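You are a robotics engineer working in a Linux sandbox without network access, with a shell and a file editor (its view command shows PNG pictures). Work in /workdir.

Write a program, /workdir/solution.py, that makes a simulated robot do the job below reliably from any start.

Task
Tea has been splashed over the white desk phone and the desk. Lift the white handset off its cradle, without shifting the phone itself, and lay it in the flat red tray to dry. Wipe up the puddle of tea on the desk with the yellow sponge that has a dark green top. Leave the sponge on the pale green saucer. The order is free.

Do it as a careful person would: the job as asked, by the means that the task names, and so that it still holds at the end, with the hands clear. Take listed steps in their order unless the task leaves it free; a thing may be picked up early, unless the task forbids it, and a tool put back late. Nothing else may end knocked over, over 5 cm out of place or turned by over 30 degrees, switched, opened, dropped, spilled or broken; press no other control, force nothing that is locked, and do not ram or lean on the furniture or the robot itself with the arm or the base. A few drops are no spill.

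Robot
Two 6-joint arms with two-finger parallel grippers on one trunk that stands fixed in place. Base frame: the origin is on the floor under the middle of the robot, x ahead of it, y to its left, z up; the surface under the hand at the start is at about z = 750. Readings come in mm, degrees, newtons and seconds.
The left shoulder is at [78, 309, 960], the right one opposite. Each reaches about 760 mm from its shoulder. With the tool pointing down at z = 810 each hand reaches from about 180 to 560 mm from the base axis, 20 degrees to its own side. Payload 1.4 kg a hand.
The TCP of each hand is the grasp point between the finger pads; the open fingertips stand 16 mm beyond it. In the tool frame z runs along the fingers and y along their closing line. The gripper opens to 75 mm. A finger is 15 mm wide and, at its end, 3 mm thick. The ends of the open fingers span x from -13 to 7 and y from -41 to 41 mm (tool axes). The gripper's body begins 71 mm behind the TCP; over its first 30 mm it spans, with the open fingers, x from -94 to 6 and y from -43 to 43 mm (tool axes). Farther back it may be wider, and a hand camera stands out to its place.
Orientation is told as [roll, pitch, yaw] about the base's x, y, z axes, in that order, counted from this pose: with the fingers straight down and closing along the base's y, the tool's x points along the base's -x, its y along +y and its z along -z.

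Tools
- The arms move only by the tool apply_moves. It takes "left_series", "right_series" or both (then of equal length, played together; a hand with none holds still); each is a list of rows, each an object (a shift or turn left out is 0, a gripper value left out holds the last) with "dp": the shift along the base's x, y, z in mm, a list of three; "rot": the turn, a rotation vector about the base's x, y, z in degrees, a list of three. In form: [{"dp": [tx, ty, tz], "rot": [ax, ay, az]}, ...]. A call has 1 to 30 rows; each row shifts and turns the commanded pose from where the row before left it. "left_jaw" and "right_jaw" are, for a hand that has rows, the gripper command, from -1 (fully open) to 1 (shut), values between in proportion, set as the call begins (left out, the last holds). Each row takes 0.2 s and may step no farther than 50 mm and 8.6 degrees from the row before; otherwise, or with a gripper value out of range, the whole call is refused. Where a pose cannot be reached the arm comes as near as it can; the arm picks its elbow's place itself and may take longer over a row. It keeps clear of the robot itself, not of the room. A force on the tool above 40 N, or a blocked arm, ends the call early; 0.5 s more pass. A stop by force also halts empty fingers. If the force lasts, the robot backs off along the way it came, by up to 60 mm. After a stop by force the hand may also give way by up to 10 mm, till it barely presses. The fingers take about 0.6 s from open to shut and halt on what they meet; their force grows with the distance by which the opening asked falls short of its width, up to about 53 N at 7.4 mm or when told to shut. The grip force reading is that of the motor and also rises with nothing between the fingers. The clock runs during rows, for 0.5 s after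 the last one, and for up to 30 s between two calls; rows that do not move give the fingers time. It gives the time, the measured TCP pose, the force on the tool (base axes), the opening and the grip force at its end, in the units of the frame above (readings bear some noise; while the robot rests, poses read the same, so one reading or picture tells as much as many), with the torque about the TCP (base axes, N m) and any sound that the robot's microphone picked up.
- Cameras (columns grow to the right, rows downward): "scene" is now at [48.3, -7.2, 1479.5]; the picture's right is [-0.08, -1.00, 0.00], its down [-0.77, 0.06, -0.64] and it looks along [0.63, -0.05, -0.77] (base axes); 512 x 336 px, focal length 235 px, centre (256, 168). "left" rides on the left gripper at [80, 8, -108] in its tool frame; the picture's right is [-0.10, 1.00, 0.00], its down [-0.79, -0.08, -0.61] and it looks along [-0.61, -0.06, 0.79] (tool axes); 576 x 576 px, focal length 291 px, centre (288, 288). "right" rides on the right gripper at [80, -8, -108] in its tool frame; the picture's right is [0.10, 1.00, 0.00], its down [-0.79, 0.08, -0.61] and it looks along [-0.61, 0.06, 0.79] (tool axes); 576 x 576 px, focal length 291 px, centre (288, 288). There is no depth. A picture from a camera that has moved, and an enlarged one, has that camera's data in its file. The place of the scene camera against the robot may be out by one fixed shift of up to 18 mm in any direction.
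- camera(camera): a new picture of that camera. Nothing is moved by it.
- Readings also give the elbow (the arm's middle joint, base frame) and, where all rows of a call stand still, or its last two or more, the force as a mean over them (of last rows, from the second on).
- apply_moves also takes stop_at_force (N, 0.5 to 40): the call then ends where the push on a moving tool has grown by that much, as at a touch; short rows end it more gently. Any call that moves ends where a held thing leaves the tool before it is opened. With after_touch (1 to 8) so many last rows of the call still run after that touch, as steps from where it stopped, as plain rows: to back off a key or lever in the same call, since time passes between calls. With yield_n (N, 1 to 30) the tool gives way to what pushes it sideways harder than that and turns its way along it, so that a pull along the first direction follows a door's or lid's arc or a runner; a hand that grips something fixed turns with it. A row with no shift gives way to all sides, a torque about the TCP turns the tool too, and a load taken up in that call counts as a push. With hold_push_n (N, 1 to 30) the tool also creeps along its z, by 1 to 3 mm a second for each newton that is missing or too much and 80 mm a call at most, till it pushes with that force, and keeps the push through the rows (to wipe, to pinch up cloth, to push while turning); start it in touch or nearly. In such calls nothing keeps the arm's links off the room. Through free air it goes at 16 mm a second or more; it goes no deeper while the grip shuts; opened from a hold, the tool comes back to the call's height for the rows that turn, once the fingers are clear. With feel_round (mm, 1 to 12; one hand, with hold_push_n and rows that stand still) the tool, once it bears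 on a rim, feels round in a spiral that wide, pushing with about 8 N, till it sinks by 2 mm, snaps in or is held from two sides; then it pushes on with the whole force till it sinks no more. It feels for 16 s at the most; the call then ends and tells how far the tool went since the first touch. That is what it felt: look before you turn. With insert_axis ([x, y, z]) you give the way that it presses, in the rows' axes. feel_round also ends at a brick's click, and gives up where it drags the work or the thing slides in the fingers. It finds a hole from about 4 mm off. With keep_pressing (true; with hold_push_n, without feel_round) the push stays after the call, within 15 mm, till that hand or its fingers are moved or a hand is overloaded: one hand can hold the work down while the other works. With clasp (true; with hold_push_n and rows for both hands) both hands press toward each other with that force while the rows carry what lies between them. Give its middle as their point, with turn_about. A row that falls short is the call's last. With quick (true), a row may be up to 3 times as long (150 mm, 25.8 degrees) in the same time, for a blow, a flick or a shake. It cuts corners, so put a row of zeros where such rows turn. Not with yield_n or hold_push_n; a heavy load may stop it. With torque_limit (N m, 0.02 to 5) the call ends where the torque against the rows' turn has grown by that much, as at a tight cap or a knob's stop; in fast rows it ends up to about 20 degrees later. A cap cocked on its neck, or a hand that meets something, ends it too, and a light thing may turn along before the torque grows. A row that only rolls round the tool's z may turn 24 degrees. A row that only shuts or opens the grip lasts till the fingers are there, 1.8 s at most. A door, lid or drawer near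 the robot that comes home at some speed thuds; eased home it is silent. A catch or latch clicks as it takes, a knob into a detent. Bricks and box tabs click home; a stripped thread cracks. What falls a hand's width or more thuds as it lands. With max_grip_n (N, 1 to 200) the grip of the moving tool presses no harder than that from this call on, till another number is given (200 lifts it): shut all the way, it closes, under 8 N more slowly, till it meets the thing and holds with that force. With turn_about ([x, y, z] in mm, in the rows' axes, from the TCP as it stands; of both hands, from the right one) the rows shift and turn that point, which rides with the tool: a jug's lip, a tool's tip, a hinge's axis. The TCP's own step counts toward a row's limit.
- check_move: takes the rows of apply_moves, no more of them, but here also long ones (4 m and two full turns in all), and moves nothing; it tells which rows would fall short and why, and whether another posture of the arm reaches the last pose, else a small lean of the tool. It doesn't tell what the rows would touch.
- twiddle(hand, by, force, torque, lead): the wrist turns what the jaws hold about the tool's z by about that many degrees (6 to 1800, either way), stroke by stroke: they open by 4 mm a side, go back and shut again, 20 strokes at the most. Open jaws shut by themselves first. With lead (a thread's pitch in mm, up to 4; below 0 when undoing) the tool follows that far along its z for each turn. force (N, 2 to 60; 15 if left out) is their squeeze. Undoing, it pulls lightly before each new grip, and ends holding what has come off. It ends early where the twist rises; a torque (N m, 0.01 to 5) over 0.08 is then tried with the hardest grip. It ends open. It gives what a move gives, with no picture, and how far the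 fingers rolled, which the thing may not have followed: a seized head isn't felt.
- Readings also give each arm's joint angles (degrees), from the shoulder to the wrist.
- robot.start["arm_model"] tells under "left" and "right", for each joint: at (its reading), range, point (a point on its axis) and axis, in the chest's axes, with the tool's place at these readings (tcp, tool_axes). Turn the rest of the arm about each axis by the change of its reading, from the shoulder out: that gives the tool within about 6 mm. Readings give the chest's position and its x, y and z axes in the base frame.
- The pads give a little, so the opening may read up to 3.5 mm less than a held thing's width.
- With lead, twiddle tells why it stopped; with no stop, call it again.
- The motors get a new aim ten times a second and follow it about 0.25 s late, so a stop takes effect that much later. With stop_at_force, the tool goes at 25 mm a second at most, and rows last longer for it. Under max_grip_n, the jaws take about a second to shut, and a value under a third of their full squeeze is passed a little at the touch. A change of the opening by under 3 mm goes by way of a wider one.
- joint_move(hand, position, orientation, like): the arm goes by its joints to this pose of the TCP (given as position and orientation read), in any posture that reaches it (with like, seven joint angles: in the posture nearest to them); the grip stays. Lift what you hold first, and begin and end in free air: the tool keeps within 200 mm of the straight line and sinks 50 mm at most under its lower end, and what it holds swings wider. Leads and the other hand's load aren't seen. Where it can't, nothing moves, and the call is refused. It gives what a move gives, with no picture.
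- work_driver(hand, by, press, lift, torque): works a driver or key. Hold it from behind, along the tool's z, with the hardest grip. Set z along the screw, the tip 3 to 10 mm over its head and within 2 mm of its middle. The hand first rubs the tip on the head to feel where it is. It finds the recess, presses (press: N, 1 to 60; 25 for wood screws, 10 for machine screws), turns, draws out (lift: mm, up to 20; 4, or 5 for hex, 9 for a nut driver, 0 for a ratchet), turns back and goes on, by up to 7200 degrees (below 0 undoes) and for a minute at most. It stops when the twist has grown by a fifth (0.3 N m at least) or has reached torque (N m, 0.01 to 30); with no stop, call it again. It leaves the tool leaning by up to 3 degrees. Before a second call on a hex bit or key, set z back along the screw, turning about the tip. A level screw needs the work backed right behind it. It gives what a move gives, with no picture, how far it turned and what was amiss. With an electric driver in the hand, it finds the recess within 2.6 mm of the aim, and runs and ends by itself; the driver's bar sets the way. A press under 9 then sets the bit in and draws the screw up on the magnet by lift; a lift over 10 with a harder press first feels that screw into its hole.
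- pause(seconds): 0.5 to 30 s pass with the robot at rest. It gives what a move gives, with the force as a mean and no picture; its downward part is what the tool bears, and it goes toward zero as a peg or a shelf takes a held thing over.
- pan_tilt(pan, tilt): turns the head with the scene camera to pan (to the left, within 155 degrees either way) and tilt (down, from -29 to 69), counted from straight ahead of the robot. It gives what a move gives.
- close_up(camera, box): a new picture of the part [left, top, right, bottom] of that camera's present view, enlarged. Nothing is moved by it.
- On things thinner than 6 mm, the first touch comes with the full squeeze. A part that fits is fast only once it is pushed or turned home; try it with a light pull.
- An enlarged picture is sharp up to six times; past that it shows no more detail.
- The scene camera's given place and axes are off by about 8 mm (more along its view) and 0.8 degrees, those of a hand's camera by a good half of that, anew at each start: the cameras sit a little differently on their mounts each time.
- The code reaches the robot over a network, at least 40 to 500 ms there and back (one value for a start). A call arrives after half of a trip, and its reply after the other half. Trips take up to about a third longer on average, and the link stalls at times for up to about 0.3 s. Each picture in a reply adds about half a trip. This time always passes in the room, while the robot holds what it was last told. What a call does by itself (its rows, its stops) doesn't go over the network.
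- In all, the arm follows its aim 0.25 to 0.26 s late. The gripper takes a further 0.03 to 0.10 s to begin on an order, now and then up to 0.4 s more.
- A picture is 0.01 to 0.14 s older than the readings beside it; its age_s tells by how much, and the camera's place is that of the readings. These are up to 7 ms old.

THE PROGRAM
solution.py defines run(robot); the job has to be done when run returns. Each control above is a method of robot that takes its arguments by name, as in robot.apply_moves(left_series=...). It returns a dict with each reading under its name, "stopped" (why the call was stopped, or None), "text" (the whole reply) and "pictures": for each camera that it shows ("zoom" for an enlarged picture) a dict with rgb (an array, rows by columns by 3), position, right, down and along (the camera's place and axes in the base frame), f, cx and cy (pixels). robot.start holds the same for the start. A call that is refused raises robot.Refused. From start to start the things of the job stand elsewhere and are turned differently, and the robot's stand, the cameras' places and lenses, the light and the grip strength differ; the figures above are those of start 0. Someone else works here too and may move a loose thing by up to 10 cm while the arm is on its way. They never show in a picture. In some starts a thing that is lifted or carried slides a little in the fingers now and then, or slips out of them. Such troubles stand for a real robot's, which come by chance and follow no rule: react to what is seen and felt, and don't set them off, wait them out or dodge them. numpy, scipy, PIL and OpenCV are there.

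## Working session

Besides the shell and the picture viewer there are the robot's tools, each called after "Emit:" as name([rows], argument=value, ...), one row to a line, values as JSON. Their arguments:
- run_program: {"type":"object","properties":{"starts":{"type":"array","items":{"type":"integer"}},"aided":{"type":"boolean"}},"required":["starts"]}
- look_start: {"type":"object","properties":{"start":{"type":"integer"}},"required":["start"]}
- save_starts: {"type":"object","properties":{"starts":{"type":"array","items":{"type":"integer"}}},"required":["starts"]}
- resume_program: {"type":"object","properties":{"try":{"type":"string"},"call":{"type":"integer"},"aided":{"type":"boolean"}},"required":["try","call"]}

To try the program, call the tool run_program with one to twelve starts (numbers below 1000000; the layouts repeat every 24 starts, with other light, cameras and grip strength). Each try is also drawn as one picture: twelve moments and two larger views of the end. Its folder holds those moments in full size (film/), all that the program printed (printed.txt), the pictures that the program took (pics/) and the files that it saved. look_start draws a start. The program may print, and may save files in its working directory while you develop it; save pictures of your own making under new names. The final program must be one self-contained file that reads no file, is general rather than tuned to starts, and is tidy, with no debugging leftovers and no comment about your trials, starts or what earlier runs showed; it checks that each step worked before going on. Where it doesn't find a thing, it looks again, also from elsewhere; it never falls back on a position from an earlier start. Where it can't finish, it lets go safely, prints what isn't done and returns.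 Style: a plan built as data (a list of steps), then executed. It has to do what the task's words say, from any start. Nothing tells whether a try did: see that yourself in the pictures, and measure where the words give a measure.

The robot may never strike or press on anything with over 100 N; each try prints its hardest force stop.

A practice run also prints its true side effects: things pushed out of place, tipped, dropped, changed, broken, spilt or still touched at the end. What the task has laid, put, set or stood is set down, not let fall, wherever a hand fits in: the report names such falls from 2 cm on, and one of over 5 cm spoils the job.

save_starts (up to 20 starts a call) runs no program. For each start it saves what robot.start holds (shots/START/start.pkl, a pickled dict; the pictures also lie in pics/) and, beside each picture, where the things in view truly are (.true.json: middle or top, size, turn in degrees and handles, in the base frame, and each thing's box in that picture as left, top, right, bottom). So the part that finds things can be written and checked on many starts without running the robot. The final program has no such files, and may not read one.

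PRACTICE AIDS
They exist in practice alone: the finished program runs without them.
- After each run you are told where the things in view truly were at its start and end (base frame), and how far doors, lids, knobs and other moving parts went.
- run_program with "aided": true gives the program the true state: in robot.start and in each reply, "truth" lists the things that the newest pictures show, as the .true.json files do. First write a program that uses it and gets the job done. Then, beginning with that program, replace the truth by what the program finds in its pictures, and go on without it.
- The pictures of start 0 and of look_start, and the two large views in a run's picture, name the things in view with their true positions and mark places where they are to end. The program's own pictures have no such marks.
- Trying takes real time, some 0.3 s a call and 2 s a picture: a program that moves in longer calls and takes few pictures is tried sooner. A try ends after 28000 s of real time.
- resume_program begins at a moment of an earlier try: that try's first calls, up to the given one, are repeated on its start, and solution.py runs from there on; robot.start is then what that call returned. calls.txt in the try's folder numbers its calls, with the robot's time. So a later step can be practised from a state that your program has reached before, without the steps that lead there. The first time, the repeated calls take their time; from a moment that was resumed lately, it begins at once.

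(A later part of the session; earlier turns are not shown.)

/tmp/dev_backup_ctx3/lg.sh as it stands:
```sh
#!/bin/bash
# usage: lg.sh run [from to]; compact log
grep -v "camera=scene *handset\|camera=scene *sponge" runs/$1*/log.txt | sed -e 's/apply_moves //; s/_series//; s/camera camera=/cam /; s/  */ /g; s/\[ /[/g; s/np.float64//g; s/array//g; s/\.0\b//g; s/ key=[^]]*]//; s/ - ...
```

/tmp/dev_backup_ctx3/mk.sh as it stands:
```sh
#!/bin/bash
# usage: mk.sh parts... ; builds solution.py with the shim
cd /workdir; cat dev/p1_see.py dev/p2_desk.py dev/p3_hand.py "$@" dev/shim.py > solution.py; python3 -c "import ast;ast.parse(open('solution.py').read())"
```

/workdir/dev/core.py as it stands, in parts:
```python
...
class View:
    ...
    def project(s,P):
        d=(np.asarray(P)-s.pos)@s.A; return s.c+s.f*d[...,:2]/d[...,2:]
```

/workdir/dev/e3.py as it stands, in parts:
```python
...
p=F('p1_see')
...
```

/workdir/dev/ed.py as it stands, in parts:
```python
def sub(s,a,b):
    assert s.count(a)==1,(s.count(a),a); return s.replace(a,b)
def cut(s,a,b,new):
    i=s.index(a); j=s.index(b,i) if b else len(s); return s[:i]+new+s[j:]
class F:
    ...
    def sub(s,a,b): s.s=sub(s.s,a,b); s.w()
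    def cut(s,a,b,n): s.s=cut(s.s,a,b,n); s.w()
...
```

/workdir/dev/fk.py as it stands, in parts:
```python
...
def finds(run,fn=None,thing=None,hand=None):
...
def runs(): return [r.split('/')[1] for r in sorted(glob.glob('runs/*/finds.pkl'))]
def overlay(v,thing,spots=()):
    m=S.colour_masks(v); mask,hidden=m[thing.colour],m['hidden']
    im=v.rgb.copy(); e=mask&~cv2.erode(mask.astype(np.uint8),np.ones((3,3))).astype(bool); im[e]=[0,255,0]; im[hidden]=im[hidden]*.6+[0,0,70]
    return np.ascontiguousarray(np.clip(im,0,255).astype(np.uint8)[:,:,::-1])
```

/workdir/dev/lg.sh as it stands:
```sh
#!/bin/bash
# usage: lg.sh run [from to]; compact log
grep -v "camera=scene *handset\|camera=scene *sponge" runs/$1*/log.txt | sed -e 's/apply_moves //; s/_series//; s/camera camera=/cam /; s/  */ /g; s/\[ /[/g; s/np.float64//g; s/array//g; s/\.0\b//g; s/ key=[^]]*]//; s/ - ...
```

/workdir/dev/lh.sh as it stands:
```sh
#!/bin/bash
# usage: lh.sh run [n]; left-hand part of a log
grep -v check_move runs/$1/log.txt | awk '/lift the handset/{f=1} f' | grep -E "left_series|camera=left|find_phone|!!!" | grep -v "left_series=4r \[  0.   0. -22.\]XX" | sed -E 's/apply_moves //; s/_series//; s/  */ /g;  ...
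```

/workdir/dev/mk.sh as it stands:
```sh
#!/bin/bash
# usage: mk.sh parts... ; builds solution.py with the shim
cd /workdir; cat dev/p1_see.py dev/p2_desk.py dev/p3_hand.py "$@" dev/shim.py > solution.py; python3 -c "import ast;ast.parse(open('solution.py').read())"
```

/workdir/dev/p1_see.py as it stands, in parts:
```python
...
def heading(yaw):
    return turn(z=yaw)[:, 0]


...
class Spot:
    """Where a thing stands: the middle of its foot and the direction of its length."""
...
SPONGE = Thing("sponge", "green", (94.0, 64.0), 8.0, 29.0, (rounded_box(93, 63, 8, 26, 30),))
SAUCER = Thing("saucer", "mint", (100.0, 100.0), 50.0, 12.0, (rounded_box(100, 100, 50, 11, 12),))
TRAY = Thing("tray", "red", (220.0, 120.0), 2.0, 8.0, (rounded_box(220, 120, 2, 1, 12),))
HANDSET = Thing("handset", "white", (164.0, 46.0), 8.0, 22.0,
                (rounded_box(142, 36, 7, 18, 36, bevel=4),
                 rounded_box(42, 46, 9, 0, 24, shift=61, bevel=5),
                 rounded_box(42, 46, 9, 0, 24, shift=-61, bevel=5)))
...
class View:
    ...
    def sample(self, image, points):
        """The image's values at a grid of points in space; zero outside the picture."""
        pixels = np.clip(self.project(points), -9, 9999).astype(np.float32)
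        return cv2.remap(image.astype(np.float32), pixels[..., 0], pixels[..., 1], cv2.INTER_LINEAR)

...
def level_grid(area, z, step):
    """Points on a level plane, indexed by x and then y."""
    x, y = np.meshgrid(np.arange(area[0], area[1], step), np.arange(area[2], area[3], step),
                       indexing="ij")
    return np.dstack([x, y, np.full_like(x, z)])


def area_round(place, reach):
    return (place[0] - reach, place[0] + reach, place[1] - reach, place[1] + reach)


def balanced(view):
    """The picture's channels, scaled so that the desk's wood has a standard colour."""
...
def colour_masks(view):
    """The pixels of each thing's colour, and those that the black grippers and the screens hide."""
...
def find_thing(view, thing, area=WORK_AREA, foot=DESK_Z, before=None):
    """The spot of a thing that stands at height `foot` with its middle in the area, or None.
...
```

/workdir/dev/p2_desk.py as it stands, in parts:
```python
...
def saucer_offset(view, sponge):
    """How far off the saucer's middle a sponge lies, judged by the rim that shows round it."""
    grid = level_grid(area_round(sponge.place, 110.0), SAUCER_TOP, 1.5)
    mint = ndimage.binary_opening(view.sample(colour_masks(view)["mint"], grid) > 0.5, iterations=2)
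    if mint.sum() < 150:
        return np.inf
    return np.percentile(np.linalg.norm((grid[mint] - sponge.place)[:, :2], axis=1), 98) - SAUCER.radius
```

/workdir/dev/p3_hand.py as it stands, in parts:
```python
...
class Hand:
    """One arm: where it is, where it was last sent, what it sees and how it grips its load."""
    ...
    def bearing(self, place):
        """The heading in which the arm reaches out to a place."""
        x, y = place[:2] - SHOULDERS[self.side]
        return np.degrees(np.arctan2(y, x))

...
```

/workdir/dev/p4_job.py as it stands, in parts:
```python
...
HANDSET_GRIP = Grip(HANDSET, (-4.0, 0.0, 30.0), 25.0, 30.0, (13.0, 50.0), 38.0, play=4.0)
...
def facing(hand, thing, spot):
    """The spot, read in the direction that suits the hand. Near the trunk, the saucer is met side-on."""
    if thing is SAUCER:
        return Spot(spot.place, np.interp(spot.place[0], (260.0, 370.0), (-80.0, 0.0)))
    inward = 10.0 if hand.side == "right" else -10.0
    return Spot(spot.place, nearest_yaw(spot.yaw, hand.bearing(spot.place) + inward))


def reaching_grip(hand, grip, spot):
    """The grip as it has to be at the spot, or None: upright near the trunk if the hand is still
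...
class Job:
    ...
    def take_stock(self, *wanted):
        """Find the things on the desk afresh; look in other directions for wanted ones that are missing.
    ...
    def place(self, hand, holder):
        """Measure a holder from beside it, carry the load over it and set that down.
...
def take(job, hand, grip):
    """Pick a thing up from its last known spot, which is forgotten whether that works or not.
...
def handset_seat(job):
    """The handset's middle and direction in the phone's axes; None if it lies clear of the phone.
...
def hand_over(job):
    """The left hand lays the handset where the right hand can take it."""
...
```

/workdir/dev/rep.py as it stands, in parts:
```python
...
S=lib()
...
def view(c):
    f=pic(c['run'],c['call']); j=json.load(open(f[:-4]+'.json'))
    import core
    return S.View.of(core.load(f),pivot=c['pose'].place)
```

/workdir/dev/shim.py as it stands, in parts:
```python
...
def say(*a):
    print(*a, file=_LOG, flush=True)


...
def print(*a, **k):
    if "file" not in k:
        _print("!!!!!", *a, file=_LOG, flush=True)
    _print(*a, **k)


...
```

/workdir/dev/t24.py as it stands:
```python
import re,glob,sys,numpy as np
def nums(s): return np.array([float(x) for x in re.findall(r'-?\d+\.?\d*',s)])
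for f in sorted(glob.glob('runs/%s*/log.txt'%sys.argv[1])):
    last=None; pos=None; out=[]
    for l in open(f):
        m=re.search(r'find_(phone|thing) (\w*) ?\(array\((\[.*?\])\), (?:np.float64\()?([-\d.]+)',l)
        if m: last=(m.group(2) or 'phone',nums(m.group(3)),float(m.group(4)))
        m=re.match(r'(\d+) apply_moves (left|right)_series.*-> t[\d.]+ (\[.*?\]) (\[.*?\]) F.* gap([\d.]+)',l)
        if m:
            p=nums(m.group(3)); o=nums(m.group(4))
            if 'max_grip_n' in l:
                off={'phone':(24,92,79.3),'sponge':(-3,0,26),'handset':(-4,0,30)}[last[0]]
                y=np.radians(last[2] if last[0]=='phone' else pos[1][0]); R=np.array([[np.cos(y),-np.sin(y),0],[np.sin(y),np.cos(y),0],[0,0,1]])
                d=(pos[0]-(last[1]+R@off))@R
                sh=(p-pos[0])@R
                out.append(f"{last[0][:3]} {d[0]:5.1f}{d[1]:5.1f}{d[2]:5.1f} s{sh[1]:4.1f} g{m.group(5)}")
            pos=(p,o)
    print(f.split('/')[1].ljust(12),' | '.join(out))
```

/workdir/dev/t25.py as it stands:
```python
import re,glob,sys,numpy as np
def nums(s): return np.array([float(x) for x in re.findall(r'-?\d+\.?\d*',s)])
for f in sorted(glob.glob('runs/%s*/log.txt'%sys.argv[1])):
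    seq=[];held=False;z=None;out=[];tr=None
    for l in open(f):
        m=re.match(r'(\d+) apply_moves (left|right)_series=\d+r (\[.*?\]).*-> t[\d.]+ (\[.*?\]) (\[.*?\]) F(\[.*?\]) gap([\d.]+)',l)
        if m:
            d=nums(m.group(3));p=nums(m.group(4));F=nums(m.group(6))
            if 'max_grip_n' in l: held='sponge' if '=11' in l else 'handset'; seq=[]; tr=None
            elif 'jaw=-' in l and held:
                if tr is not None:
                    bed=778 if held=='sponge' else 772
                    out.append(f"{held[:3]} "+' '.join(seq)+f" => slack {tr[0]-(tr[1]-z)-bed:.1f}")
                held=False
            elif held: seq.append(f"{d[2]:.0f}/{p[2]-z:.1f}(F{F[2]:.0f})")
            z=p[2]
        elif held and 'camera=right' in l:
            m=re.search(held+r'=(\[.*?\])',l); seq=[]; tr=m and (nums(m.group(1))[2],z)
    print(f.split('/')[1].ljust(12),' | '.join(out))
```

```bash
cd /workdir && python3 dev/t24.py 024; python3 dev/t25.py 024; bash dev/lh.sh 024_start25 90 | grep -v "left=4r \[0. 0. -22" | cut -c1-150
```

```text
024_start25  spo   0.9 -0.2  0.7 s 0.4 g42.4 | pho   1.3 -1.6  2.7 s-0.5 g36.0 | pho -122.5  9.5-22.1 s-0.7 g36.5 | pho -158.6 11.6-30.0 s 0.5 g35.8 | han  -0.8 -0.6 -1.1 s 0.5 g35.5
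024_start29  spo   3.5 -0.9  0.6 s-0.4 g45.1 | spo  -0.3  0.1  0.7 s 0.3 g41.4 | pho  -1.4  0.6 -0.5 s 0.5 g36.6 | han   1.5 -1.8  0.0 s-0.1 g35.8 | spo   2.0  0.6 -1.1 s-0.4 g41.3 | spo   0.3  0.0 -0.2 s 0.5 g46.0
024_start42  spo   0.6 -0.7 -0.7 s 1.5 g43.0 | pho  -0.6 -2.1 -1.1 s 0.3 g35.5 | han   0.7 -0.2 -1.5 s 0.8 g36.7
024_start44  spo   0.8  0.3 -0.2 s 0.3 g42.0 | pho   1.5  1.9  5.3 s 0.2 g36.6 | han  -0.1 -0.2 -0.6 s-0.7 g36.5
024_start47  spo  -0.7 -0.1 -1.5 s-0.9 g44.3 | pho   0.1 -1.5  1.5 s 1.2 g35.8 | han   0.8  0.7 -1.0 s-0.5 g36.3
024_start25  spo -25/-19.1(F6) => slack -3.1 | han -24/-21.0(F0) -5/-4.8(F-1) -5/-0.8(F2) -5/0.2(F3) => slack 5.6
024_start29  spo -27/-19.9(F7) => slack -2.9 | han -26/-22.2(F3) -5/-0.1(F5) => slack 0.7 | spo -27/-24.8(F3) => slack 0.2
024_start42  spo -26/-20.7(F5) => slack -2.7 | han -25/-21.8(F0) -5/-0.1(F2) => slack 11.1
024_start44  spo -25/-19.1(F9) => slack -6.1 | han -26/-18.8(F2) -5/-0.6(F3) => slack 9.6
024_start47  spo -26/-21.4(F5) => slack -1.4 | han -18/-11.2(F1) -5/-5.2(F0) -5/-1.8(F1) => slack 3.8
 find_phone (([555.3, 87.4, 750. ]), (4.1))
71 left=8r [70. -238.5 -50. ] [296.7 183. 959.9] [3.8 9.8 -0.2] F[-4.3, 2.3, -2.7]
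73 left=7r [233.6 8.3 -2.7] [532.2 190.8 960.5] [4. 28. -0.4] F[-9.2, 1.6, -3.2]
74 left=6r [0. 0. -38.] [535.1 189. 925.9] [4. 28.5 -0.4] F[0.5, -0.3, 2.3]
75 cam left handset=[569, 175, 811] y-87 t13 key=[555, 78, 792]
 find_phone (([545.3, 84.2, 746.2]), (-0.1))
77 left=2r [34.3 -12.8 -24.4] [567.5 179.3 898.8] [0.4 28. 0.3] F[-11.6, 2.8, -2.7]
78 left=6r [0. 0. -38.] [571.2 177.6 864.7] [0.3 28.2 0.3] F[-0.2, -0.7, 1.8]
79 cam left handset=[569, 175, 811] y-87 t13 key=[555, 78, 792]
 find_phone (([542.2, 79.7, 748.5]), (0.6))
81 left=2r [-6. -5.6 39.1] [561.9 176.4 883.9] [0.4 26. 0.5] F[-2.7, 0.1, -2.5]
82 left=6r [0. 0. -38.] [564.4 173.4 863.5] [0.2 27.7 0.1] F[2.9, -0.4, 1.6]
83 cam left handset=[569, 175, 811] y-87 t13 key=[555, 78, 792]
 find_phone (([543.7, 82.7, 745.6]), (-1.5))
84 left=6r [5.7 0.6 -38.6] [571.4 172.4 827.6] [-1. 28.5 0. ] F[-0.8, -0.2, 0.2]
85 left=3r [0. 0. 0.] max_grip_n=30 left_jaw=1 [570.1 171.9 824.8] [-1.3 28.1 -0.1] F[-2.8, 0.8, 0.1] gap36 f26.1
86 left=4r [0. 0. 31.] [567.9 173. 837.5] [-1.2 27.2 0.1] F[-1.2, 0.2, -4.3] gap36 f26.1
87 left=3r [0. 0. 18.3] [561.8 173.8 851.8] [-1.2 25.3 0.5] F[6.4, -1.1, -4.1] gap36 f26
88 left=10r [-196.5 -14.1 -14.7] [435.9 164.1 857. ] [-1.6 18.4 0.4] F[2.6, -0.5, -0.9] gap6.1 f0.2 STOP stopped in row 9 (left hand): the held thing 
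89 left=4r [0. 0. 0.] [436.1 164.7 857.5] [-1.5 18.3 0.4] F[-1.7, 0.5, -0.4] gap0 f10.1
!!!!! Trouble: the left hand does not hold the handset at the phone
90 left=1r [0. 0. 0.] left_jaw=-1 [436.3 164.8 857.5] [-1.5 18.3 0.4] F[-2.9, 0.7, 0.6]
91 left=6r [0. 0. 60.] [435.5 165.1 909. ] [-1.6 17.4 0.7] F[0.3, 1, -2.6]
93 left=13r [-205.9 255.9 93. ] [230.7 420.5 1007.8] [20.1 0.4 0.1] F[-3.4, -3.8, -4]
 find_phone (([555.3, 87.4, 750. ]), (4.2))
96 left=8r [70. -238.5 -50. ] [298.9 183.6 959. ] [4. 9.6 -0.1] F[-4.3, 3.5, -2.5]
98 left=7r [230.9 6.2 -8.2] [533.6 187.7 953.1] [4.4 27.8 -0.4] F[-9.6, 3, -2.9]
99 left=6r [0. 0. -38.] [534. 187.6 920.2] [4.3 28.3 -0.5] F[2.6, -0.6, 2.8]
100 cam left handset=[468, 173, 787] y-94 t14 key=[555, 78, 792]
 find_phone (([544.5, 83.2, 747.4]), (0.4))
102 left=2r [33.9 -12.3 -17.5] [568.4 176.9 899.8] [1. 28.1 0.5] F[-11.4, 3.2, -2]
103 left=6r [0. 0. -38.] [569.2 177. 865.6] [1. 28.2 0.5] F[0.3, 0.8, 2.2]
104 cam left handset=[468, 173, 787] y-94 t14 key=[555, 78, 792]
 find_phone (([543.2, 81.2, 748.5]), (0.5))
106 left=2r [-2.7 -3.6 38.2] [562.5 176.1 885.4] [0.3 26. 0.6] F[-1.4, 1, -2.5]
107 left=6r [0. 0. -38.] [565.9 174.2 862.7] [0.3 27.8 -0.1] F[1, -0.3, 1.3]
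108 cam left handset=[468, 173, 787] y-94 t14 key=[555, 78, 792]
 find_phone (([542.9, 78.9, 749.1]), (1))
110 left=2r [-0.5 -2.9 41.7] [562.7 172.7 889.2] [0.3 26.1 0.4] F[-2.4, 1.2, -3]
111 left=6r [0. 0. -38.] [565.4 171.6 867.4] [0.6 27.7 -0.1] F[2.2, 0.1, 1.3]
112 cam left handset=[468, 173, 787] y-94 t14 key=[555, 78, 792]
 find_phone (([542.1, 78.6, 747.9]), (0.9))
113 left=4r [-123.3 6.8 14.1] [441.1 179.4 873.6] [-4.5 27.3 0.4] F[6.6, -0.9, 0]
114 left=6r [0. 0. -38.] [443.2 178. 844.6] [-4.7 28.3 0.1] F[-3.3, 2.6, 1.5]
115 left=6r [-1.1 0.4 -39.1] [442. 178.5 805.1] [-5.2 28.3 0.1] F[1, -0.6, 1.9]
116 left=3r [0. 0. 0.] max_grip_n=30 left_jaw=1 [440.2 177.8 802.2] [-5.8 27.6 -0.1] F[-0.4, 0.2, 1.6] gap36.5 f26.1
117 left=4r [0. 0. 31.] [429.9 179. 819.8] [-6.2 25.1 0.1] F[-1.9, 1, -3.1] gap35.9 f31.5
118 left=2r [0. 0. 13.4] [430.9 179. 832.6] [-6.2 25.1 0.1] F[-1.1, -0.1, -4.6] gap36.2 f31.4
119 left=4r [-75. -5.5 7. ] [366.9 174.4 848.6] [-5.8 15.1 0.6] F[-3.1, 2.3, -0.3] gap10.3 f0.1 STOP stopped in row 4 (left hand): the held thing left
120 left=4r [0. 0. 0.] [366.9 174.6 848.7] [-5.8 15.1 0.6] F[-0.2, -0.2, 0.1] gap0.1 f41.6
!!!!! Trouble: the left hand does not hold the handset at the phone
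121 left=1r [0. 0. 0.] left_jaw=-1 [366.9 174.6 848.7] [-5.8 15.1 0.6] F[-0.5, 0.3, 0.1]
122 left=6r [0. 0. 60.] [365.2 175.7 903.2] [-5.9 14.3 0.8] F[-0.4, 0.7, -2.3]
124 left=12r [-136.9 245.6 101.4] [229.3 418.5 1008.8] [20. -0.1 0.1] F[-5.3, -2.5, -3.9]
 find_phone (([555.2, 87.8, 750. ]), (3.9))
127 left=8r [70. -238.3 -50. ] [297.6 182.7 958.8] [3.8 9.5 -0.3] F[-3.8, 3.1, -3]
129 left=7r [229. 6.1 -9. ] [524.9 185.6 953.6] [3.3 27.2 -0.3] F[-10.3, 3.1, -2.7]
130 left=6r [0. 0. -38.] [528.7 185.1 920.4] [3.4 27.7 -0.4] F[0, 0.3, 1.7]
131 cam left handset=[430, 178, 793] y-91 t18 key=[555, 79, 792]
 find_phone (([545.2, 84. , 747.4]), (0.1))
133 left=2r [40.4 -9.1 -17.7] [567.6 176.9 900.4] [0.2 28.1 0.5] F[-12.8, 3, -2.8]
134 left=6r [0. 0. -38.] [570.8 176.5 865.6] [0.3 28.2 0.5] F[0.7, -0.7, 2.5]
135 cam left handset=[430, 178, 793] y-91 t18 key=[555, 79, 792]
 find_phone (([542.6, 80.5, 748.6]), (1))
137 left=2r [-5.9 -3.5 38.3] [561. 176. 884.9] [0.5 26.3 0.7] F[-4.1, 0.2, -3.5]
138 left=6r [0. 0. -38.] [564.4 175.2 864.8] [0.5 28. 0.3] F[1.2, 0.1, 1.4]
139 cam left handset=[430, 178, 793] y-91 t18 key=[555, 79, 792]
 find_phone (([541.2, 77.9, 747.4]), (0.4))
141 left=2r [0.1 -5.1 37.9] [561.5 172.4 887.6] [0.6 26.5 0.4] F[-5.1, 3.1, -2]
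142 left=6r [0. 0. -38.] [565.6 170.6 866.8] [0.6 28.3 -0.2] F[0.6, -0.7, 2.2]
143 cam left handset=[430, 178, 793] y-91 t18 key=[555, 79, 792]
 find_phone (([541.3, 80.1, 745.9]), (-0.4))
144 left=5r [-158.7 14.2 4.7] [404.7 182.6 860.9] [-0.9 26.5 0.1] F[6.8, -1.3, -0.6]
145 left=6r [0. 0. -38.] [407.1 181.7 829.8] [-0.7 27.5 -0.4] F[0.8, -0.1, 2.2]
146 left=5r [-0.2 3.1 -34.3] [407.4 184.6 795.2] [-0.4 27.8 -0.3] F[-0.5, -0.9, 2.1]
147 left=3r [0. 0. 0.] max_grip_n=30 left_jaw=1 [405.3 185.1 792.7] [-0.7 27.7 0. ] F[0.7, 0.2, 2.8] gap35.8 f26.7
148 left=4r [0. 0. 31.] [397.5 188.2 812.6] [-0.7 25.6 0.7] F[2.6, -0.7, -5] gap35.8 f26.9
149 left=2r [0. 0. 11.1] [397. 188.7 823.7] [-0.7 25.7 0.7] F[-1.2, 0.5, -3.5] gap35.8 f26.9
150 left=3r [-39.2 -2.7 15. ] [360.3 187.5 842.2] [-0.1 13.8 1.1] F[-3.9, 2.2, -2.9] gap35.8 f27.3
151 left=2r [0. 0. -32.] [366. 185. 816.7] [-0.1 14.8 0.7] F[0.5, 1.6, 1.9] gap35.8 f26.8
152 left=10r [10.4 -184.6 0. ] [371.9 2.1 814.6] [-0.4 14.4 0.1] F[-4.6, 5, -1.4] gap35.8 f26.9
153 left=1r [-2.2 2.5 1.4] [372.4 2.5 815. ] [-0.2 14.4 0. ] F[4, -3, -1.1] gap35.8 f27
155 left=3r [3. -2.2 -16.4] [374.8 0.3 782.2] [0. 14.9 -0.3] F[-1, 2, 1.3] gap35.8 f26.5
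156 left=1r [0. 0. -5.] [375.3 0.4 781.1] [-0.2 14.9 -0.2] F[-2.6, 1.4, 3.1] gap35.8 f26.8
157 left=1r [0. 0. -5.] [375.5 0.5 779.4] [-0.2 15.1 -0.1] F[-0.6, 0.5, 3.8] gap35.8 f26.8
158 left=1r [0. 0. 0.] left_jaw=-1 [373.9 1.4 779.6] [-0.2 14.7 0.2] F[-0.5, 0.9, 0.3]
159 left=6r [0. 0. 45.] [374.4 1.3 805.7] [0. 14.4 0.6] F[-1.2, 1.4, -1.8]
160 left=3r [0. 0. 18.9] [374.3 1.6 824.4] [0. 14.4 0.6] F[-0.9, 0.1, -2]
161 left=19r [-146.8 419.7 178.1] [228.7 418.5 1009.4] [19.8 0.1 0.2] F[-0.5, 0.5, 0]
```

```bash
cd /workdir && T=1 W=200 bash dev/lg.sh 024_start29 | grep -B26 -A8 '!!!!!' | sed -E 's/ (saucer|tray)=\[[^]]*\]( y[-0-9.]+)?( t[0-9.]+)?( top[0-9.]+)?//g; s/ F\[[^]]*\]//' | cut -c1-170
```

```text
 find_phone (([489.3, 65.8, 750 ]), (4.1))
 find_thing tray None
 find_thing saucer None
172 check_move right=1r [245.4 -3.9 -184 ] TEXT every row is in reach
173 right=7r [188.2 13.4 -108.4] [416.5 -408.9 904.6] [-0.8 28.6 -0.1] gap74.9 f0
174 right=6r [0 0 -38] [419.1 -407.3 868.4] [-0.4 28.6 -0.1] gap74.9 f0.1
175 cam right handset=[543, -170, 772] y0 t0 sponge=[459, -404, 778] top794
 find_thing sponge (([460.1, -402.9, 760.4]), (1.4))
176 check_move right=1r [58.2 -1.3 -27.3] TEXT every row is in reach
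177 right=2r [38 4.3 -12 ] [453.8 -401.4 852.1] [1.7 27.7 0.2] gap74.9 f0
178 right=6r [0 0 -38] [456.8 -403.3 819.6] [1.6 28.2 0 ] gap74.9 f0.2
179 cam right handset=[543, -170, 772] y0 t0 sponge=[459, -404, 778] top794
 find_thing sponge (([459.7, -403.6, 758.5]), (0.9))
180 right=6r [-0.1 -0.4 -35.1] [458.7 -403 783.4] [1.2 28.2 0.3] gap74.9 f0.1
181 right=3r [0 0 0] max_grip_n=11 right_jaw=1 [460 -403.4 783.2] [0.9 28.6 0 ] gap41.3 f7.2
182 right=4r [0 0 31] [451.2 -401 801.6] [0.8 26.6 0.4] gap38.2 f6.6
183 right=2r [0 0 12.6] [451.5 -401.8 814.2] [0.7 26.5 0.4] gap38.2 f6.6
184 right=15r [116.4 273 -11.1] [574.2 -131.4 815.8] [0.7 28.4 0.4] gap38.2 f6.7
185 check_move right=1r [130.9 407.5 15 ] TEXT right hand would fall short: row 1 (row 1: the arm is stretched; short by 341 mm and 0 degrees; no clear posture reaches th
186 check_move right=1r [130.9 407.5 17 ] TEXT right hand would fall short: row 1 (row 1: the arm is stretched; short by 338 mm and 3 degrees; no clear posture reaches th
187 check_move right=1r [130.9 407.5 18.9] TEXT right hand would fall short: row 1 (row 1: the arm is stretched; short by 337 mm and 6 degrees; no clear posture reaches t
188 check_move right=1r [130.9 407.5 20.8] TEXT right hand would fall short: row 1 (row 1: the arm is stretched; short by 334 mm and 9 degrees; no clear posture reaches t
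189 check_move right=1r [130.9 407.5 22.7] TEXT right hand would fall short: row 1 (row 1: the arm is stretched; short by 332 mm and 13 degrees; no clear posture reaches 
190 check_move right=1r [130.9 407.5 24.6] TEXT right hand would fall short: row 1 (row 1: the arm is stretched; short by 329 mm and 15 degrees; no clear posture reaches 
191 check_move right=1r [130.9 407.5 26.4] TEXT right hand would fall short: row 1 (row 1: the arm is stretched; short by 326 mm and 18 degrees; no clear posture reaches 
192 check_move right=1r [130.9 407.5 28.1] TEXT right hand would fall short: row 1 (row 1: the arm is stretched; short by 324 mm and 22 degrees; no clear posture reaches 
!!!!! Trouble: the right hand does not reach what it was sent to
193 left=1r [0 0 0] left_jaw=-1 [228.5 421.4 1011.3] [20.3 0.1 0.1] gap74.9 f0.1
194 right=2r [0 0 15] [569.8 -133 818.6] [0.7 27.1 -0.2] gap38.2 f6.7
195 right=2r [0 0 12.2] [569 -132.7 824.2] [0.8 26.5 -0.3] gap38.2 f6.3
196 right=10r [-176 28.3 -27.2] [396.4 -101.1 807.4] [0.9 27 -0.1] gap38.2 f6.9
197 right=6r [-49.5 91.4 -5 ] [345.6 -9.6 807.2] [0.6 27.8 0.4] gap38.2 f6.6
198 right=1r [-0.6 1 1 ] [345.6 -9.7 807.2] [0.5 27.7 0.5] gap38.2 f6.9
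199 right=4r [0 0 -22] [346.4 -8.6 788.9] [0.2 27.5 0.3] gap38.2 f6.9
200 right=3r [0.6 -1.4 -16.9] [349.2 -7.6 776.5] [-0.1 28.3 0.5] gap38.2 f7
```

```bash
cd /workdir && T=1 W=200 bash dev/lg.sh 024_start29 | grep -v "check_move\|right=\|left=" | sed -E 's/ (handset|tray)=\[[^]]*\]( y[-0-9.]+)?( t[0-9.]+)?( top[0-9.]+)?//g; s/ F\[[^]]*\]//' | awk '/leave the sponge/{f=1} f' | grep -v "find_phone\|cam left" | cut -c1-150 | head -100
```

```text
===== leave the sponge on the saucer
80 cam right sponge=[454, -349, 803] top823 saucer=[456, -403, 756]
 find_thing saucer (([458.5, -402.3, 743 ]), (4.1))
83 cam right sponge=[455, -405, 795] top815 saucer=[456, -403, 756]
 find_thing saucer (([453.7, -403.5, 747.3]), (3.5))
90 close_up camera=scene box=[304, 120, 428, 212] sponge=[459, -404, 778] top794 saucer=[456, -403, 756]
 find_thing sponge (([451.9, -410.8, 762 ]), (-0.9))
 saucer_offset 3.5986939306442878
===== result True
===== lift the handset off its cradle
92 close_up camera=scene box=[81, 94, 462, 287] sponge=[459, -404, 778] top794 saucer=[456, -403, 756]
 find_thing tray (([540.9, -177.1, 750 ]), (90.1))
 find_thing sponge (([459.1, -418.2, 750 ]), (-0.7))
 find_thing saucer (([691.1, 265 , 750 ]), (0.7))
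126 close_up camera=scene box=[81, 94, 462, 287] sponge=[459, -404, 778] top794 saucer=[456, -403, 756]
 find_thing tray (([540.8, -177.1, 750 ]), (90.2))
 find_thing sponge (([459.1, -418.2, 750 ]), (-0.3))
 find_thing saucer (([691.3, 264.8, 750 ]), (0.8))
 find_thing handset (([360.7, -67.5, 750 ]), (-3.5))
===== result True
===== lay the handset in the tray
129 close_up camera=scene box=[232, 102, 358, 204] sponge=[459, -404, 778] top794 saucer=[456, -403, 756]
 find_thing handset (([353.5, -66.8, 754 ]), (-4.3))
 find_thing tray (([540.6, -177.2, 750 ]), (90.1))
131 close_up camera=scene box=[81, 94, 462, 287] sponge=[459, -404, 778] top794 saucer=[456, -403, 756]
 find_thing tray (([540.9, -177.2, 750 ]), (90.1))
 find_thing sponge (([459.2, -418.3, 750 ]), (-0.4))
 find_thing saucer (([691.5, 264.5, 750 ]), (-9.7))
 find_thing handset (([360.7, -67.6, 750 ]), (-3.5))
136 cam right sponge=[459, -404, 778] top794 saucer=[456, -403, 756]
 find_thing handset (([375.8, -71.8, 743.3]), (-3.1))
140 cam right sponge=[459, -404, 778] top794 saucer=[456, -403, 756]
 find_thing handset (([371.5, -69.6, 743.7]), (-2.9))
148 cam right sponge=[459, -404, 778] top794 saucer=[456, -403, 756]
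 find_thing tray (([547.7, -170.2, 748.9]), (91.2))
151 cam right sponge=[459, -404, 778] top794 saucer=[456, -403, 756]
 find_thing tray (([547.5, -172.1, 746.9]), (91.4))
159 close_up camera=scene box=[230, 100, 355, 203] sponge=[459, -404, 778] top794 saucer=[456, -403, 756]
 find_thing handset (([533.6, -178.3, 754 ]), (89.6))
 find_thing tray (([540.6, -177.2, 750 ]), (90.1))
===== result True
===== find the phone and the puddle
===== result True
===== wipe up the tea
161 close_up camera=scene box=[187, 154, 312, 273] sponge=[459, -404, 778] top794 saucer=[456, -403, 756]
 tea_left []
===== result True
===== leave the sponge on the saucer
163 close_up camera=scene box=[107, 89, 204, 167] sponge=[459, -404, 778] top794 saucer=[456, -403, 756]
 find_thing sponge None
165 close_up camera=scene box=[81, 94, 462, 287] sponge=[459, -404, 778] top794 saucer=[456, -403, 756]
 find_thing tray None
 find_thing sponge (([459.2, -418.2, 750 ]), (-0.3))
 find_thing saucer None
 find_thing handset (([538 , -178.8, 750 ]), (89.8))
166 pan_tilt pan=-22 tilt=52
168 close_up camera=scene box=[29, 109, 412, 336] sponge=[459, -404, 778] top794 saucer=[456, -403, 756]
 find_thing tray None
 find_thing saucer None
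169 pan_tilt pan=12 tilt=52
171 close_up camera=scene box=[120, 124, 512, 336] sponge=[459, -404, 778] top794 saucer=[456, -403, 756]
 find_thing tray None
 find_thing saucer None
175 cam right sponge=[459, -404, 778] top794 saucer=[456, -403, 756]
 find_thing sponge (([460.1, -402.9, 760.4]), (1.4))
179 cam right sponge=[459, -404, 778] top794 saucer=[456, -403, 756]
 find_thing sponge (([459.7, -403.6, 758.5]), (0.9))
!!!!! Trouble: the right hand does not reach what it was sent to
207 pan_tilt pan=-6 tilt=58
209 close_up camera=scene box=[107, 89, 204, 168] sponge=[339, 19, 766] top782 saucer=[456, -403, 756]
 find_thing sponge None
211 close_up camera=scene box=[81, 94, 463, 288] sponge=[339, 19, 766] top782 saucer=[456, -403, 756]
 find_thing tray None
 find_thing sponge (([331.1, 11.1, 750 ]), (17.8))
 find_thing saucer (([447.4, -408.9, 750 ]), (1.2))
 find_thing handset (([538., -179., 750]), (89.9))
215 cam right sponge=[339, 19, 766] top782 saucer=[456, -403, 756]
 find_thing sponge (([343.4, 12.8, 745.1]), (19.6))
219 cam right sponge=[339, 19, 766] top782 saucer=[456, -403, 756]
 find_thing sponge (([346.5, 12.1, 744.6]), (20.6))
223 cam right sponge=[339, 19, 766] top782 saucer=[456, -403, 756]
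 find_thing sponge (([349.2, 11.8, 742 ]), (22.3))
231 cam right sponge=[451, -352, 812] top830 saucer=[456, -403, 756]
 find_thing saucer (([458.4, -401.8, 744.3]), (-10.6))
234 cam right sponge=[449, -402, 803] top822 saucer=[456, -403, 756]
 find_thing saucer (([453.7, -402.7, 746.7]), (3.3))
241 close_up camera=scene box=[304, 120, 428, 213] sponge=[451, -403, 778] top794 saucer=[456, -403, 756]
 find_thing sponge (([443.9, -409.4, 762 ]), (-3.5))
 saucer_offset 1.482845122444644
===== result True
===== lift the handset off its cradle
243 close_up camera=scene box=[81, 94, 463, 288] sponge=[451, -403, 778] top794 saucer=[456, -403, 756]
 find_thing tray None
 find_thing sponge (([450.6, -416.6, 750 ]), (-3.5))
 find_thing saucer None
 find_thing handset (([538.1, -179 , 750 ]), (90))
244 pan_tilt pan=-22 tilt=52
246 close_up camera=scene box=[30, 108, 412, 336] sponge=[451, -403, 778] top794 saucer=[456, -403, 756]
 find_thing tray None
 find_thing saucer None
```

```bash
cd /workdir && cat > dev/t26.py <<'EOF'
from fk import *
for d in finds('024_start29','find_thing','saucer',False):
    if d['n']==92:
        v=d['a'][0]; im=overlay(v,S.SAUCER); p=v.project(d['r'].place+[0,0,12]); cv2.circle(im,tuple(int(x) for x in p),22,(0,0,255),1)
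        cv2.imwrite('dev/a.png',cv2.resize(np.vstack([v.rgb[:,:,::-1].astype(np.uint8),im]),None,fx=1.5,fy=1.5)); print(im.shape)
EOF
python3 dev/t26.py
```

```text
(336, 512, 3)
```

View /workdir/dev/a.png

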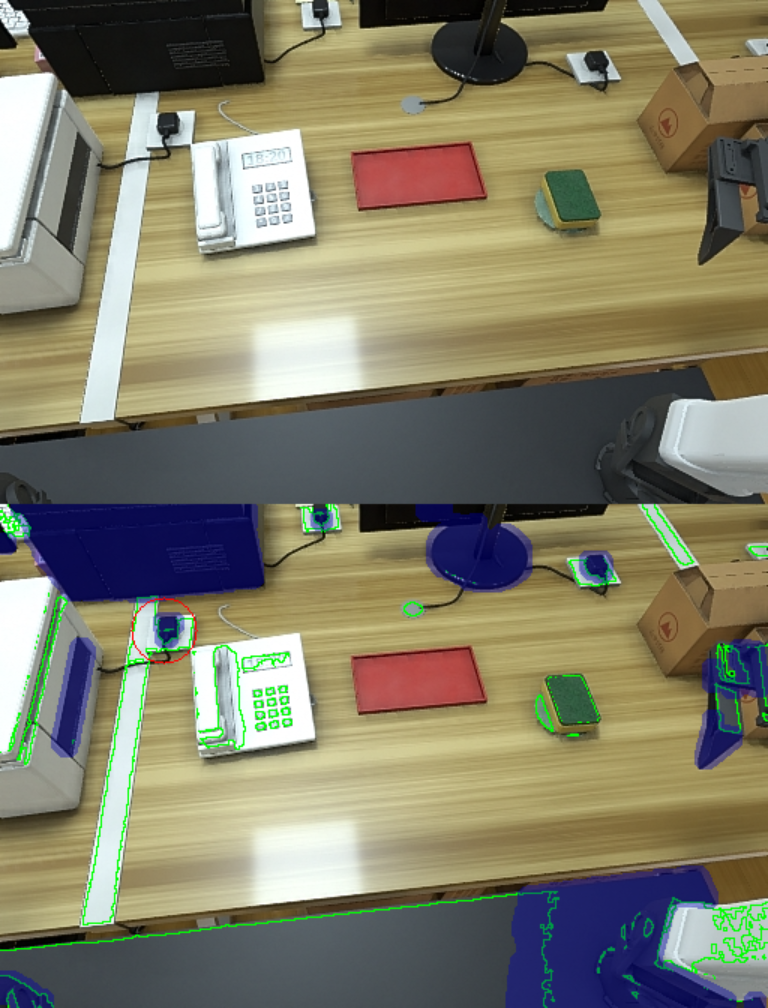

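```bash
cd /workdir && cat > dev/t27.py <<'EOF'
from fk import *
for run in runs():
    for d in finds(run,'find_thing','saucer',False):
        v=d['a'][0]; r=d['r']
        if r is None: continue
        red,green,blue=S.balanced(v)
        g=S.level_grid(S.area_round(r.place,30),762,2.0)
        q=[v.sample(c,g) for c in (red,green,blue)]
        tray=d['truth'].get('void card tray')
        s=''
        if tray:
            ty=tray['centre'][1]; g2=S.level_grid((300,500,ty+476,ty+486),750,2.0)
            w=[v.sample(c,g2) for c in (red,green,blue)]; ok=w[2]>0.85*w[0]
            if ok.sum()>20: s=' strip g/r %.3f b/r %.3f'%(np.median((w[1]/w[0])[ok]),np.median((w[2]/w[0])[ok]))
        print(run.ljust(12),'g/r %.3f %.3f b/r %.3f rawG %.0f'%(*np.percentile(q[1]/q[0],[5,50]),np.median(q[2]/q[0]),np.median(v.sample(v.rgb[...,1],g))),s)
        break
EOF
python3 dev/t27.py | awk '{k=$1; sub(/^[0-9]+_/,"",k); if(!(k in s)){s[k]=1; print}}'
```

```text
015_start12  g/r 1.176 1.185 b/r 1.114 rawG 183  strip g/r 1.004 b/r 1.011
015_start16  g/r 1.203 1.209 b/r 1.135 rawG 185  strip g/r 1.032 b/r 1.067
015_start2   g/r 1.183 1.189 b/r 1.116 rawG 180 
015_start5   g/r 1.177 1.182 b/r 1.100 rawG 182  strip g/r 1.015 b/r 1.050
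015_start9   g/r 1.184 1.192 b/r 1.118 rawG 171  strip g/r 1.021 b/r 1.063
017_start10  g/r 1.184 1.190 b/r 1.119 rawG 189  strip g/r 1.020 b/r 1.065
018_start0   g/r 1.184 1.191 b/r 1.111 rawG 199 
018_start1   g/r 1.183 1.187 b/r 1.106 rawG 189  strip g/r 0.995 b/r 0.959
018_start4   g/r 1.175 1.186 b/r 1.103 rawG 212  strip g/r 1.031 b/r 1.071
019_start3   g/r 1.187 1.192 b/r 1.099 rawG 198 
019_start6   g/r 1.182 1.192 b/r 1.120 rawG 197  strip g/r 1.027 b/r 1.068
020_start7   g/r 1.189 1.195 b/r 1.108 rawG 194  strip g/r 1.022 b/r 1.031
021_start11  g/r 1.184 1.189 b/r 1.109 rawG 218  strip g/r 1.003 b/r 1.047
021_start13  g/r 1.188 1.196 b/r 1.110 rawG 210 
021_start14  g/r 1.178 1.184 b/r 1.099 rawG 200  strip g/r 1.024 b/r 1.056
021_start17  g/r 1.172 1.177 b/r 1.095 rawG 186  strip g/r 1.006 b/r 1.026
021_start18  g/r 1.187 1.192 b/r 1.111 rawG 191  strip g/r 1.024 b/r 1.060
022_start19  g/r 1.183 1.195 b/r 1.118 rawG 194  strip g/r 0.994 b/r 0.953
022_start20  g/r 1.179 1.189 b/r 1.119 rawG 198 
022_start21  g/r 1.174 1.185 b/r 1.115 rawG 196  strip g/r 1.009 b/r 1.028
022_start22  g/r 1.186 1.194 b/r 1.117 rawG 186  strip g/r 1.025 b/r 1.059
023_start23  g/r 1.187 1.191 b/r 1.119 rawG 187  strip g/r 1.010 b/r 1.030
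023_start8   g/r 1.185 1.192 b/r 1.116 rawG 186  strip g/r 1.014 b/r 1.045
024_start25  g/r 1.185 1.191 b/r 1.118 rawG 176 
024_start29  g/r 1.178 1.183 b/r 1.097 rawG 199  strip g/r 1.010 b/r 1.035
024_start42  g/r 1.180 1.185 b/r 1.095 rawG 223  strip g/r 1.023 b/r 1.074
024_start44  g/r 1.182 1.191 b/r 1.120 rawG 205 
024_start47  g/r 1.181 1.185 b/r 1.101 rawG 202 
```

```bash
cd /workdir && cat > dev/e45.py <<'EOF'
import sys; sys.path.insert(0,'/workdir/dev')
from ed import F
s=F('p1_see')
s.sub('''    white = (blue > (0.8 if view.pivot is None else 0.7) * red) & (green > 70) & (green < 1.45 * red)
''','''    pale, minty = (0.8, 1.08) if view.pivot is None else (0.7, 1.0)     # the hands see into shadow and glare
    white = (blue > pale * red) & (green > 70) & (green < 1.45 * red)
''')
s.sub('''"mint": white & (green > 1.0 * red)''','''"mint": white & (green > minty * red)''')
j=F('p4_job')
j.sub("            if found.issuperset(wanted):\n","            if found >= self.loose_things.intersection(wanted):\n")
j.cut('def is_handset_in_reach(job):','def is_handset_in_tray','''def is_handset_off_phone(job):
    job.take_stock(HANDSET)
    return handset_seat(job) is None


def is_handset_in_reach(job):
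    hand, seen = job.right, job.spots[HANDSET]
    farther = Spot(seen.place + 15.0 * heading(hand.bearing(seen.place)), seen.yaw)
    return reaching_grip(hand, HANDSET_GRIP, facing(hand, HANDSET, farther)) is not None


def lay_handset(job):
    if not (is_handset_off_phone(job) and is_handset_in_reach(job)):
        hand_over(job)
        job.take_stock(HANDSET)
    take(job, job.right, HANDSET_GRIP)
    job.place(job.right, TRAY)


''')
j.sub("hand_over, is_handset_in_reach, 3)","hand_over, is_handset_off_phone, 4)")
j.sub("lay_handset, is_handset_in_tray, 3)","lay_handset, is_handset_in_tray, 4)")
j.sub("rest_sponge, is_sponge_on_saucer, 3)","rest_sponge, is_sponge_on_saucer, 4)")
j.sub("        self.loose_things = {SPONGE, SAUCER, TRAY}\n","        self.loose_things = {SPONGE, SAUCER, TRAY}      # the handset joins them once a hand has gone for it\n")
EOF
python3 dev/e45.py
cat >> dev/shim.py <<'EOF'


_open = Hand.open


def _open_logged(self):
    if self.grip and _TRUTH:
        self.robot.camera(camera=self.side)
        say("      RELEASE", self.grip.thing.name, self.side)
    _open(self)


Hand.open = _open_logged
EOF
cat > dev/t28.py <<'EOF'
from fk import *
from multiprocessing import Pool
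def one(run):
    o=[]
    for d in finds(run):
        if d['fn']=='saucer_offset':
            t=d['truth']; true=np.linalg.norm((np.array(t['sponge']['centre'])-t['saucer']['centre'])[:2]) if 'saucer' in t else -1
            v,sp=d['a']; grid=S.level_grid(S.area_round(sp.place,110.0),762,1.5)
            n=S.ndimage.binary_opening(v.sample(S.colour_masks(v)['mint'],grid)>0.5,iterations=2).sum()
            o.append('off %.1f->%.1f (true %.0f, n %d)'%(d['r'],S.saucer_offset(*d['a']),true,n))
        elif d['fn']=='find_thing' and d['a'][1] is S.SAUCER and d['a'][0].pivot is None:
            r=S.find_thing(*d['a'],**d['k'])
            if (r is None)!=(d['r'] is None) or (r and np.linalg.norm(r.place-d['r'].place)>2.5): o.append(f"DIFF {d['n']} {d['r'] and d['r'].place} -> {r and r.place}")
    return run+' '+' | '.join(dict.fromkeys(o))
with Pool(6) as p:
    for s in p.map(one,[r for r in runs() if r>='021']): print(s[:200])
EOF
nproc; python3 dev/t28.py; bash dev/mk.sh dev/p4_job.py
```

```text
2
021_start11 off 7.1->6.3 (true 6, n 516) | off 7.4->6.3 (true 6, n 516)
021_start13 off 30.1->29.3 (true 32, n 1115) | off 11.6->11.3 (true 13, n 672) | off 11.4->11.2 (true 13, n 676) | DIFF 164 [540.4 270.3 750. ] -> None
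021_start14 off 9.1->8.2 (true 8, n 681) | off 9.2->8.3 (true 8, n 668)
021_start17 off 3.5->1.5 (true 4, n 366) | off 3.8->2.6 (true 4, n 411)
021_start18 off 8.0->7.7 (true 8, n 680) | off 8.0->7.7 (true 8, n 684)
022_start13 off 5.7->5.1 (true 6, n 411) | off 5.6->5.1 (true 6, n 405)
022_start19 off 4.3->4.1 (true 6, n 641) | off 4.4->4.1 (true 6, n 645)
022_start20 off 3.7->3.0 (true 1, n 466) | off 3.8->3.0 (true 1, n 466)
022_start21 off 3.1->2.7 (true 4, n 478) | off 3.0->2.4 (true 4, n 484)
022_start22 off 2.0->1.5 (true 3, n 648) | off 2.0->1.5 (true 3, n 642)
023_start1 off 2.4->2.0 (true 1, n 467) | off 2.3->1.9 (true 1, n 466)
023_start23 off 0.1->-1.0 (true 2, n 363) | off 0.1->-1.0 (true 2, n 368) | DIFF 153 [749.4 284.3 750. ] -> None
023_start6 off 2.3->0.3 (true 3, n 362) | off 3.1->0.7 (true 3, n 361)
023_start7 off -0.5->-1.2 (true 2, n 384)
023_start8 off 3.2->2.8 (true 2, n 464) | off 3.3->2.8 (true 2, n 461)
024_start25 off 4.9->4.2 (true 4, n 558) | off 4.8->4.1 (true 4, n 546)
024_start29 off 3.6->3.3 (true 3, n 514) | DIFF 92 [691.1 265.  750. ] -> None | DIFF 126 [691.3 264.8 750. ] -> None | DIFF 131 [691.5 264.5 750. ] -> None | off 1.5->0.6 (true 5, n 429) | DIFF 249 [
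024_start42 off 6.0->5.2 (true 4, n 571) | off 6.0->5.1 (true 4, n 574)
024_start44 off 1.3->0.7 (true 1, n 400) | off 1.1->0.8 (true 1, n 405)
024_start47 off 4.5->2.7 (true 3, n 395) | off 2.4->1.0 (true 3, n 387) | DIFF 152 [252.9  51.4 750. ] -> None
```

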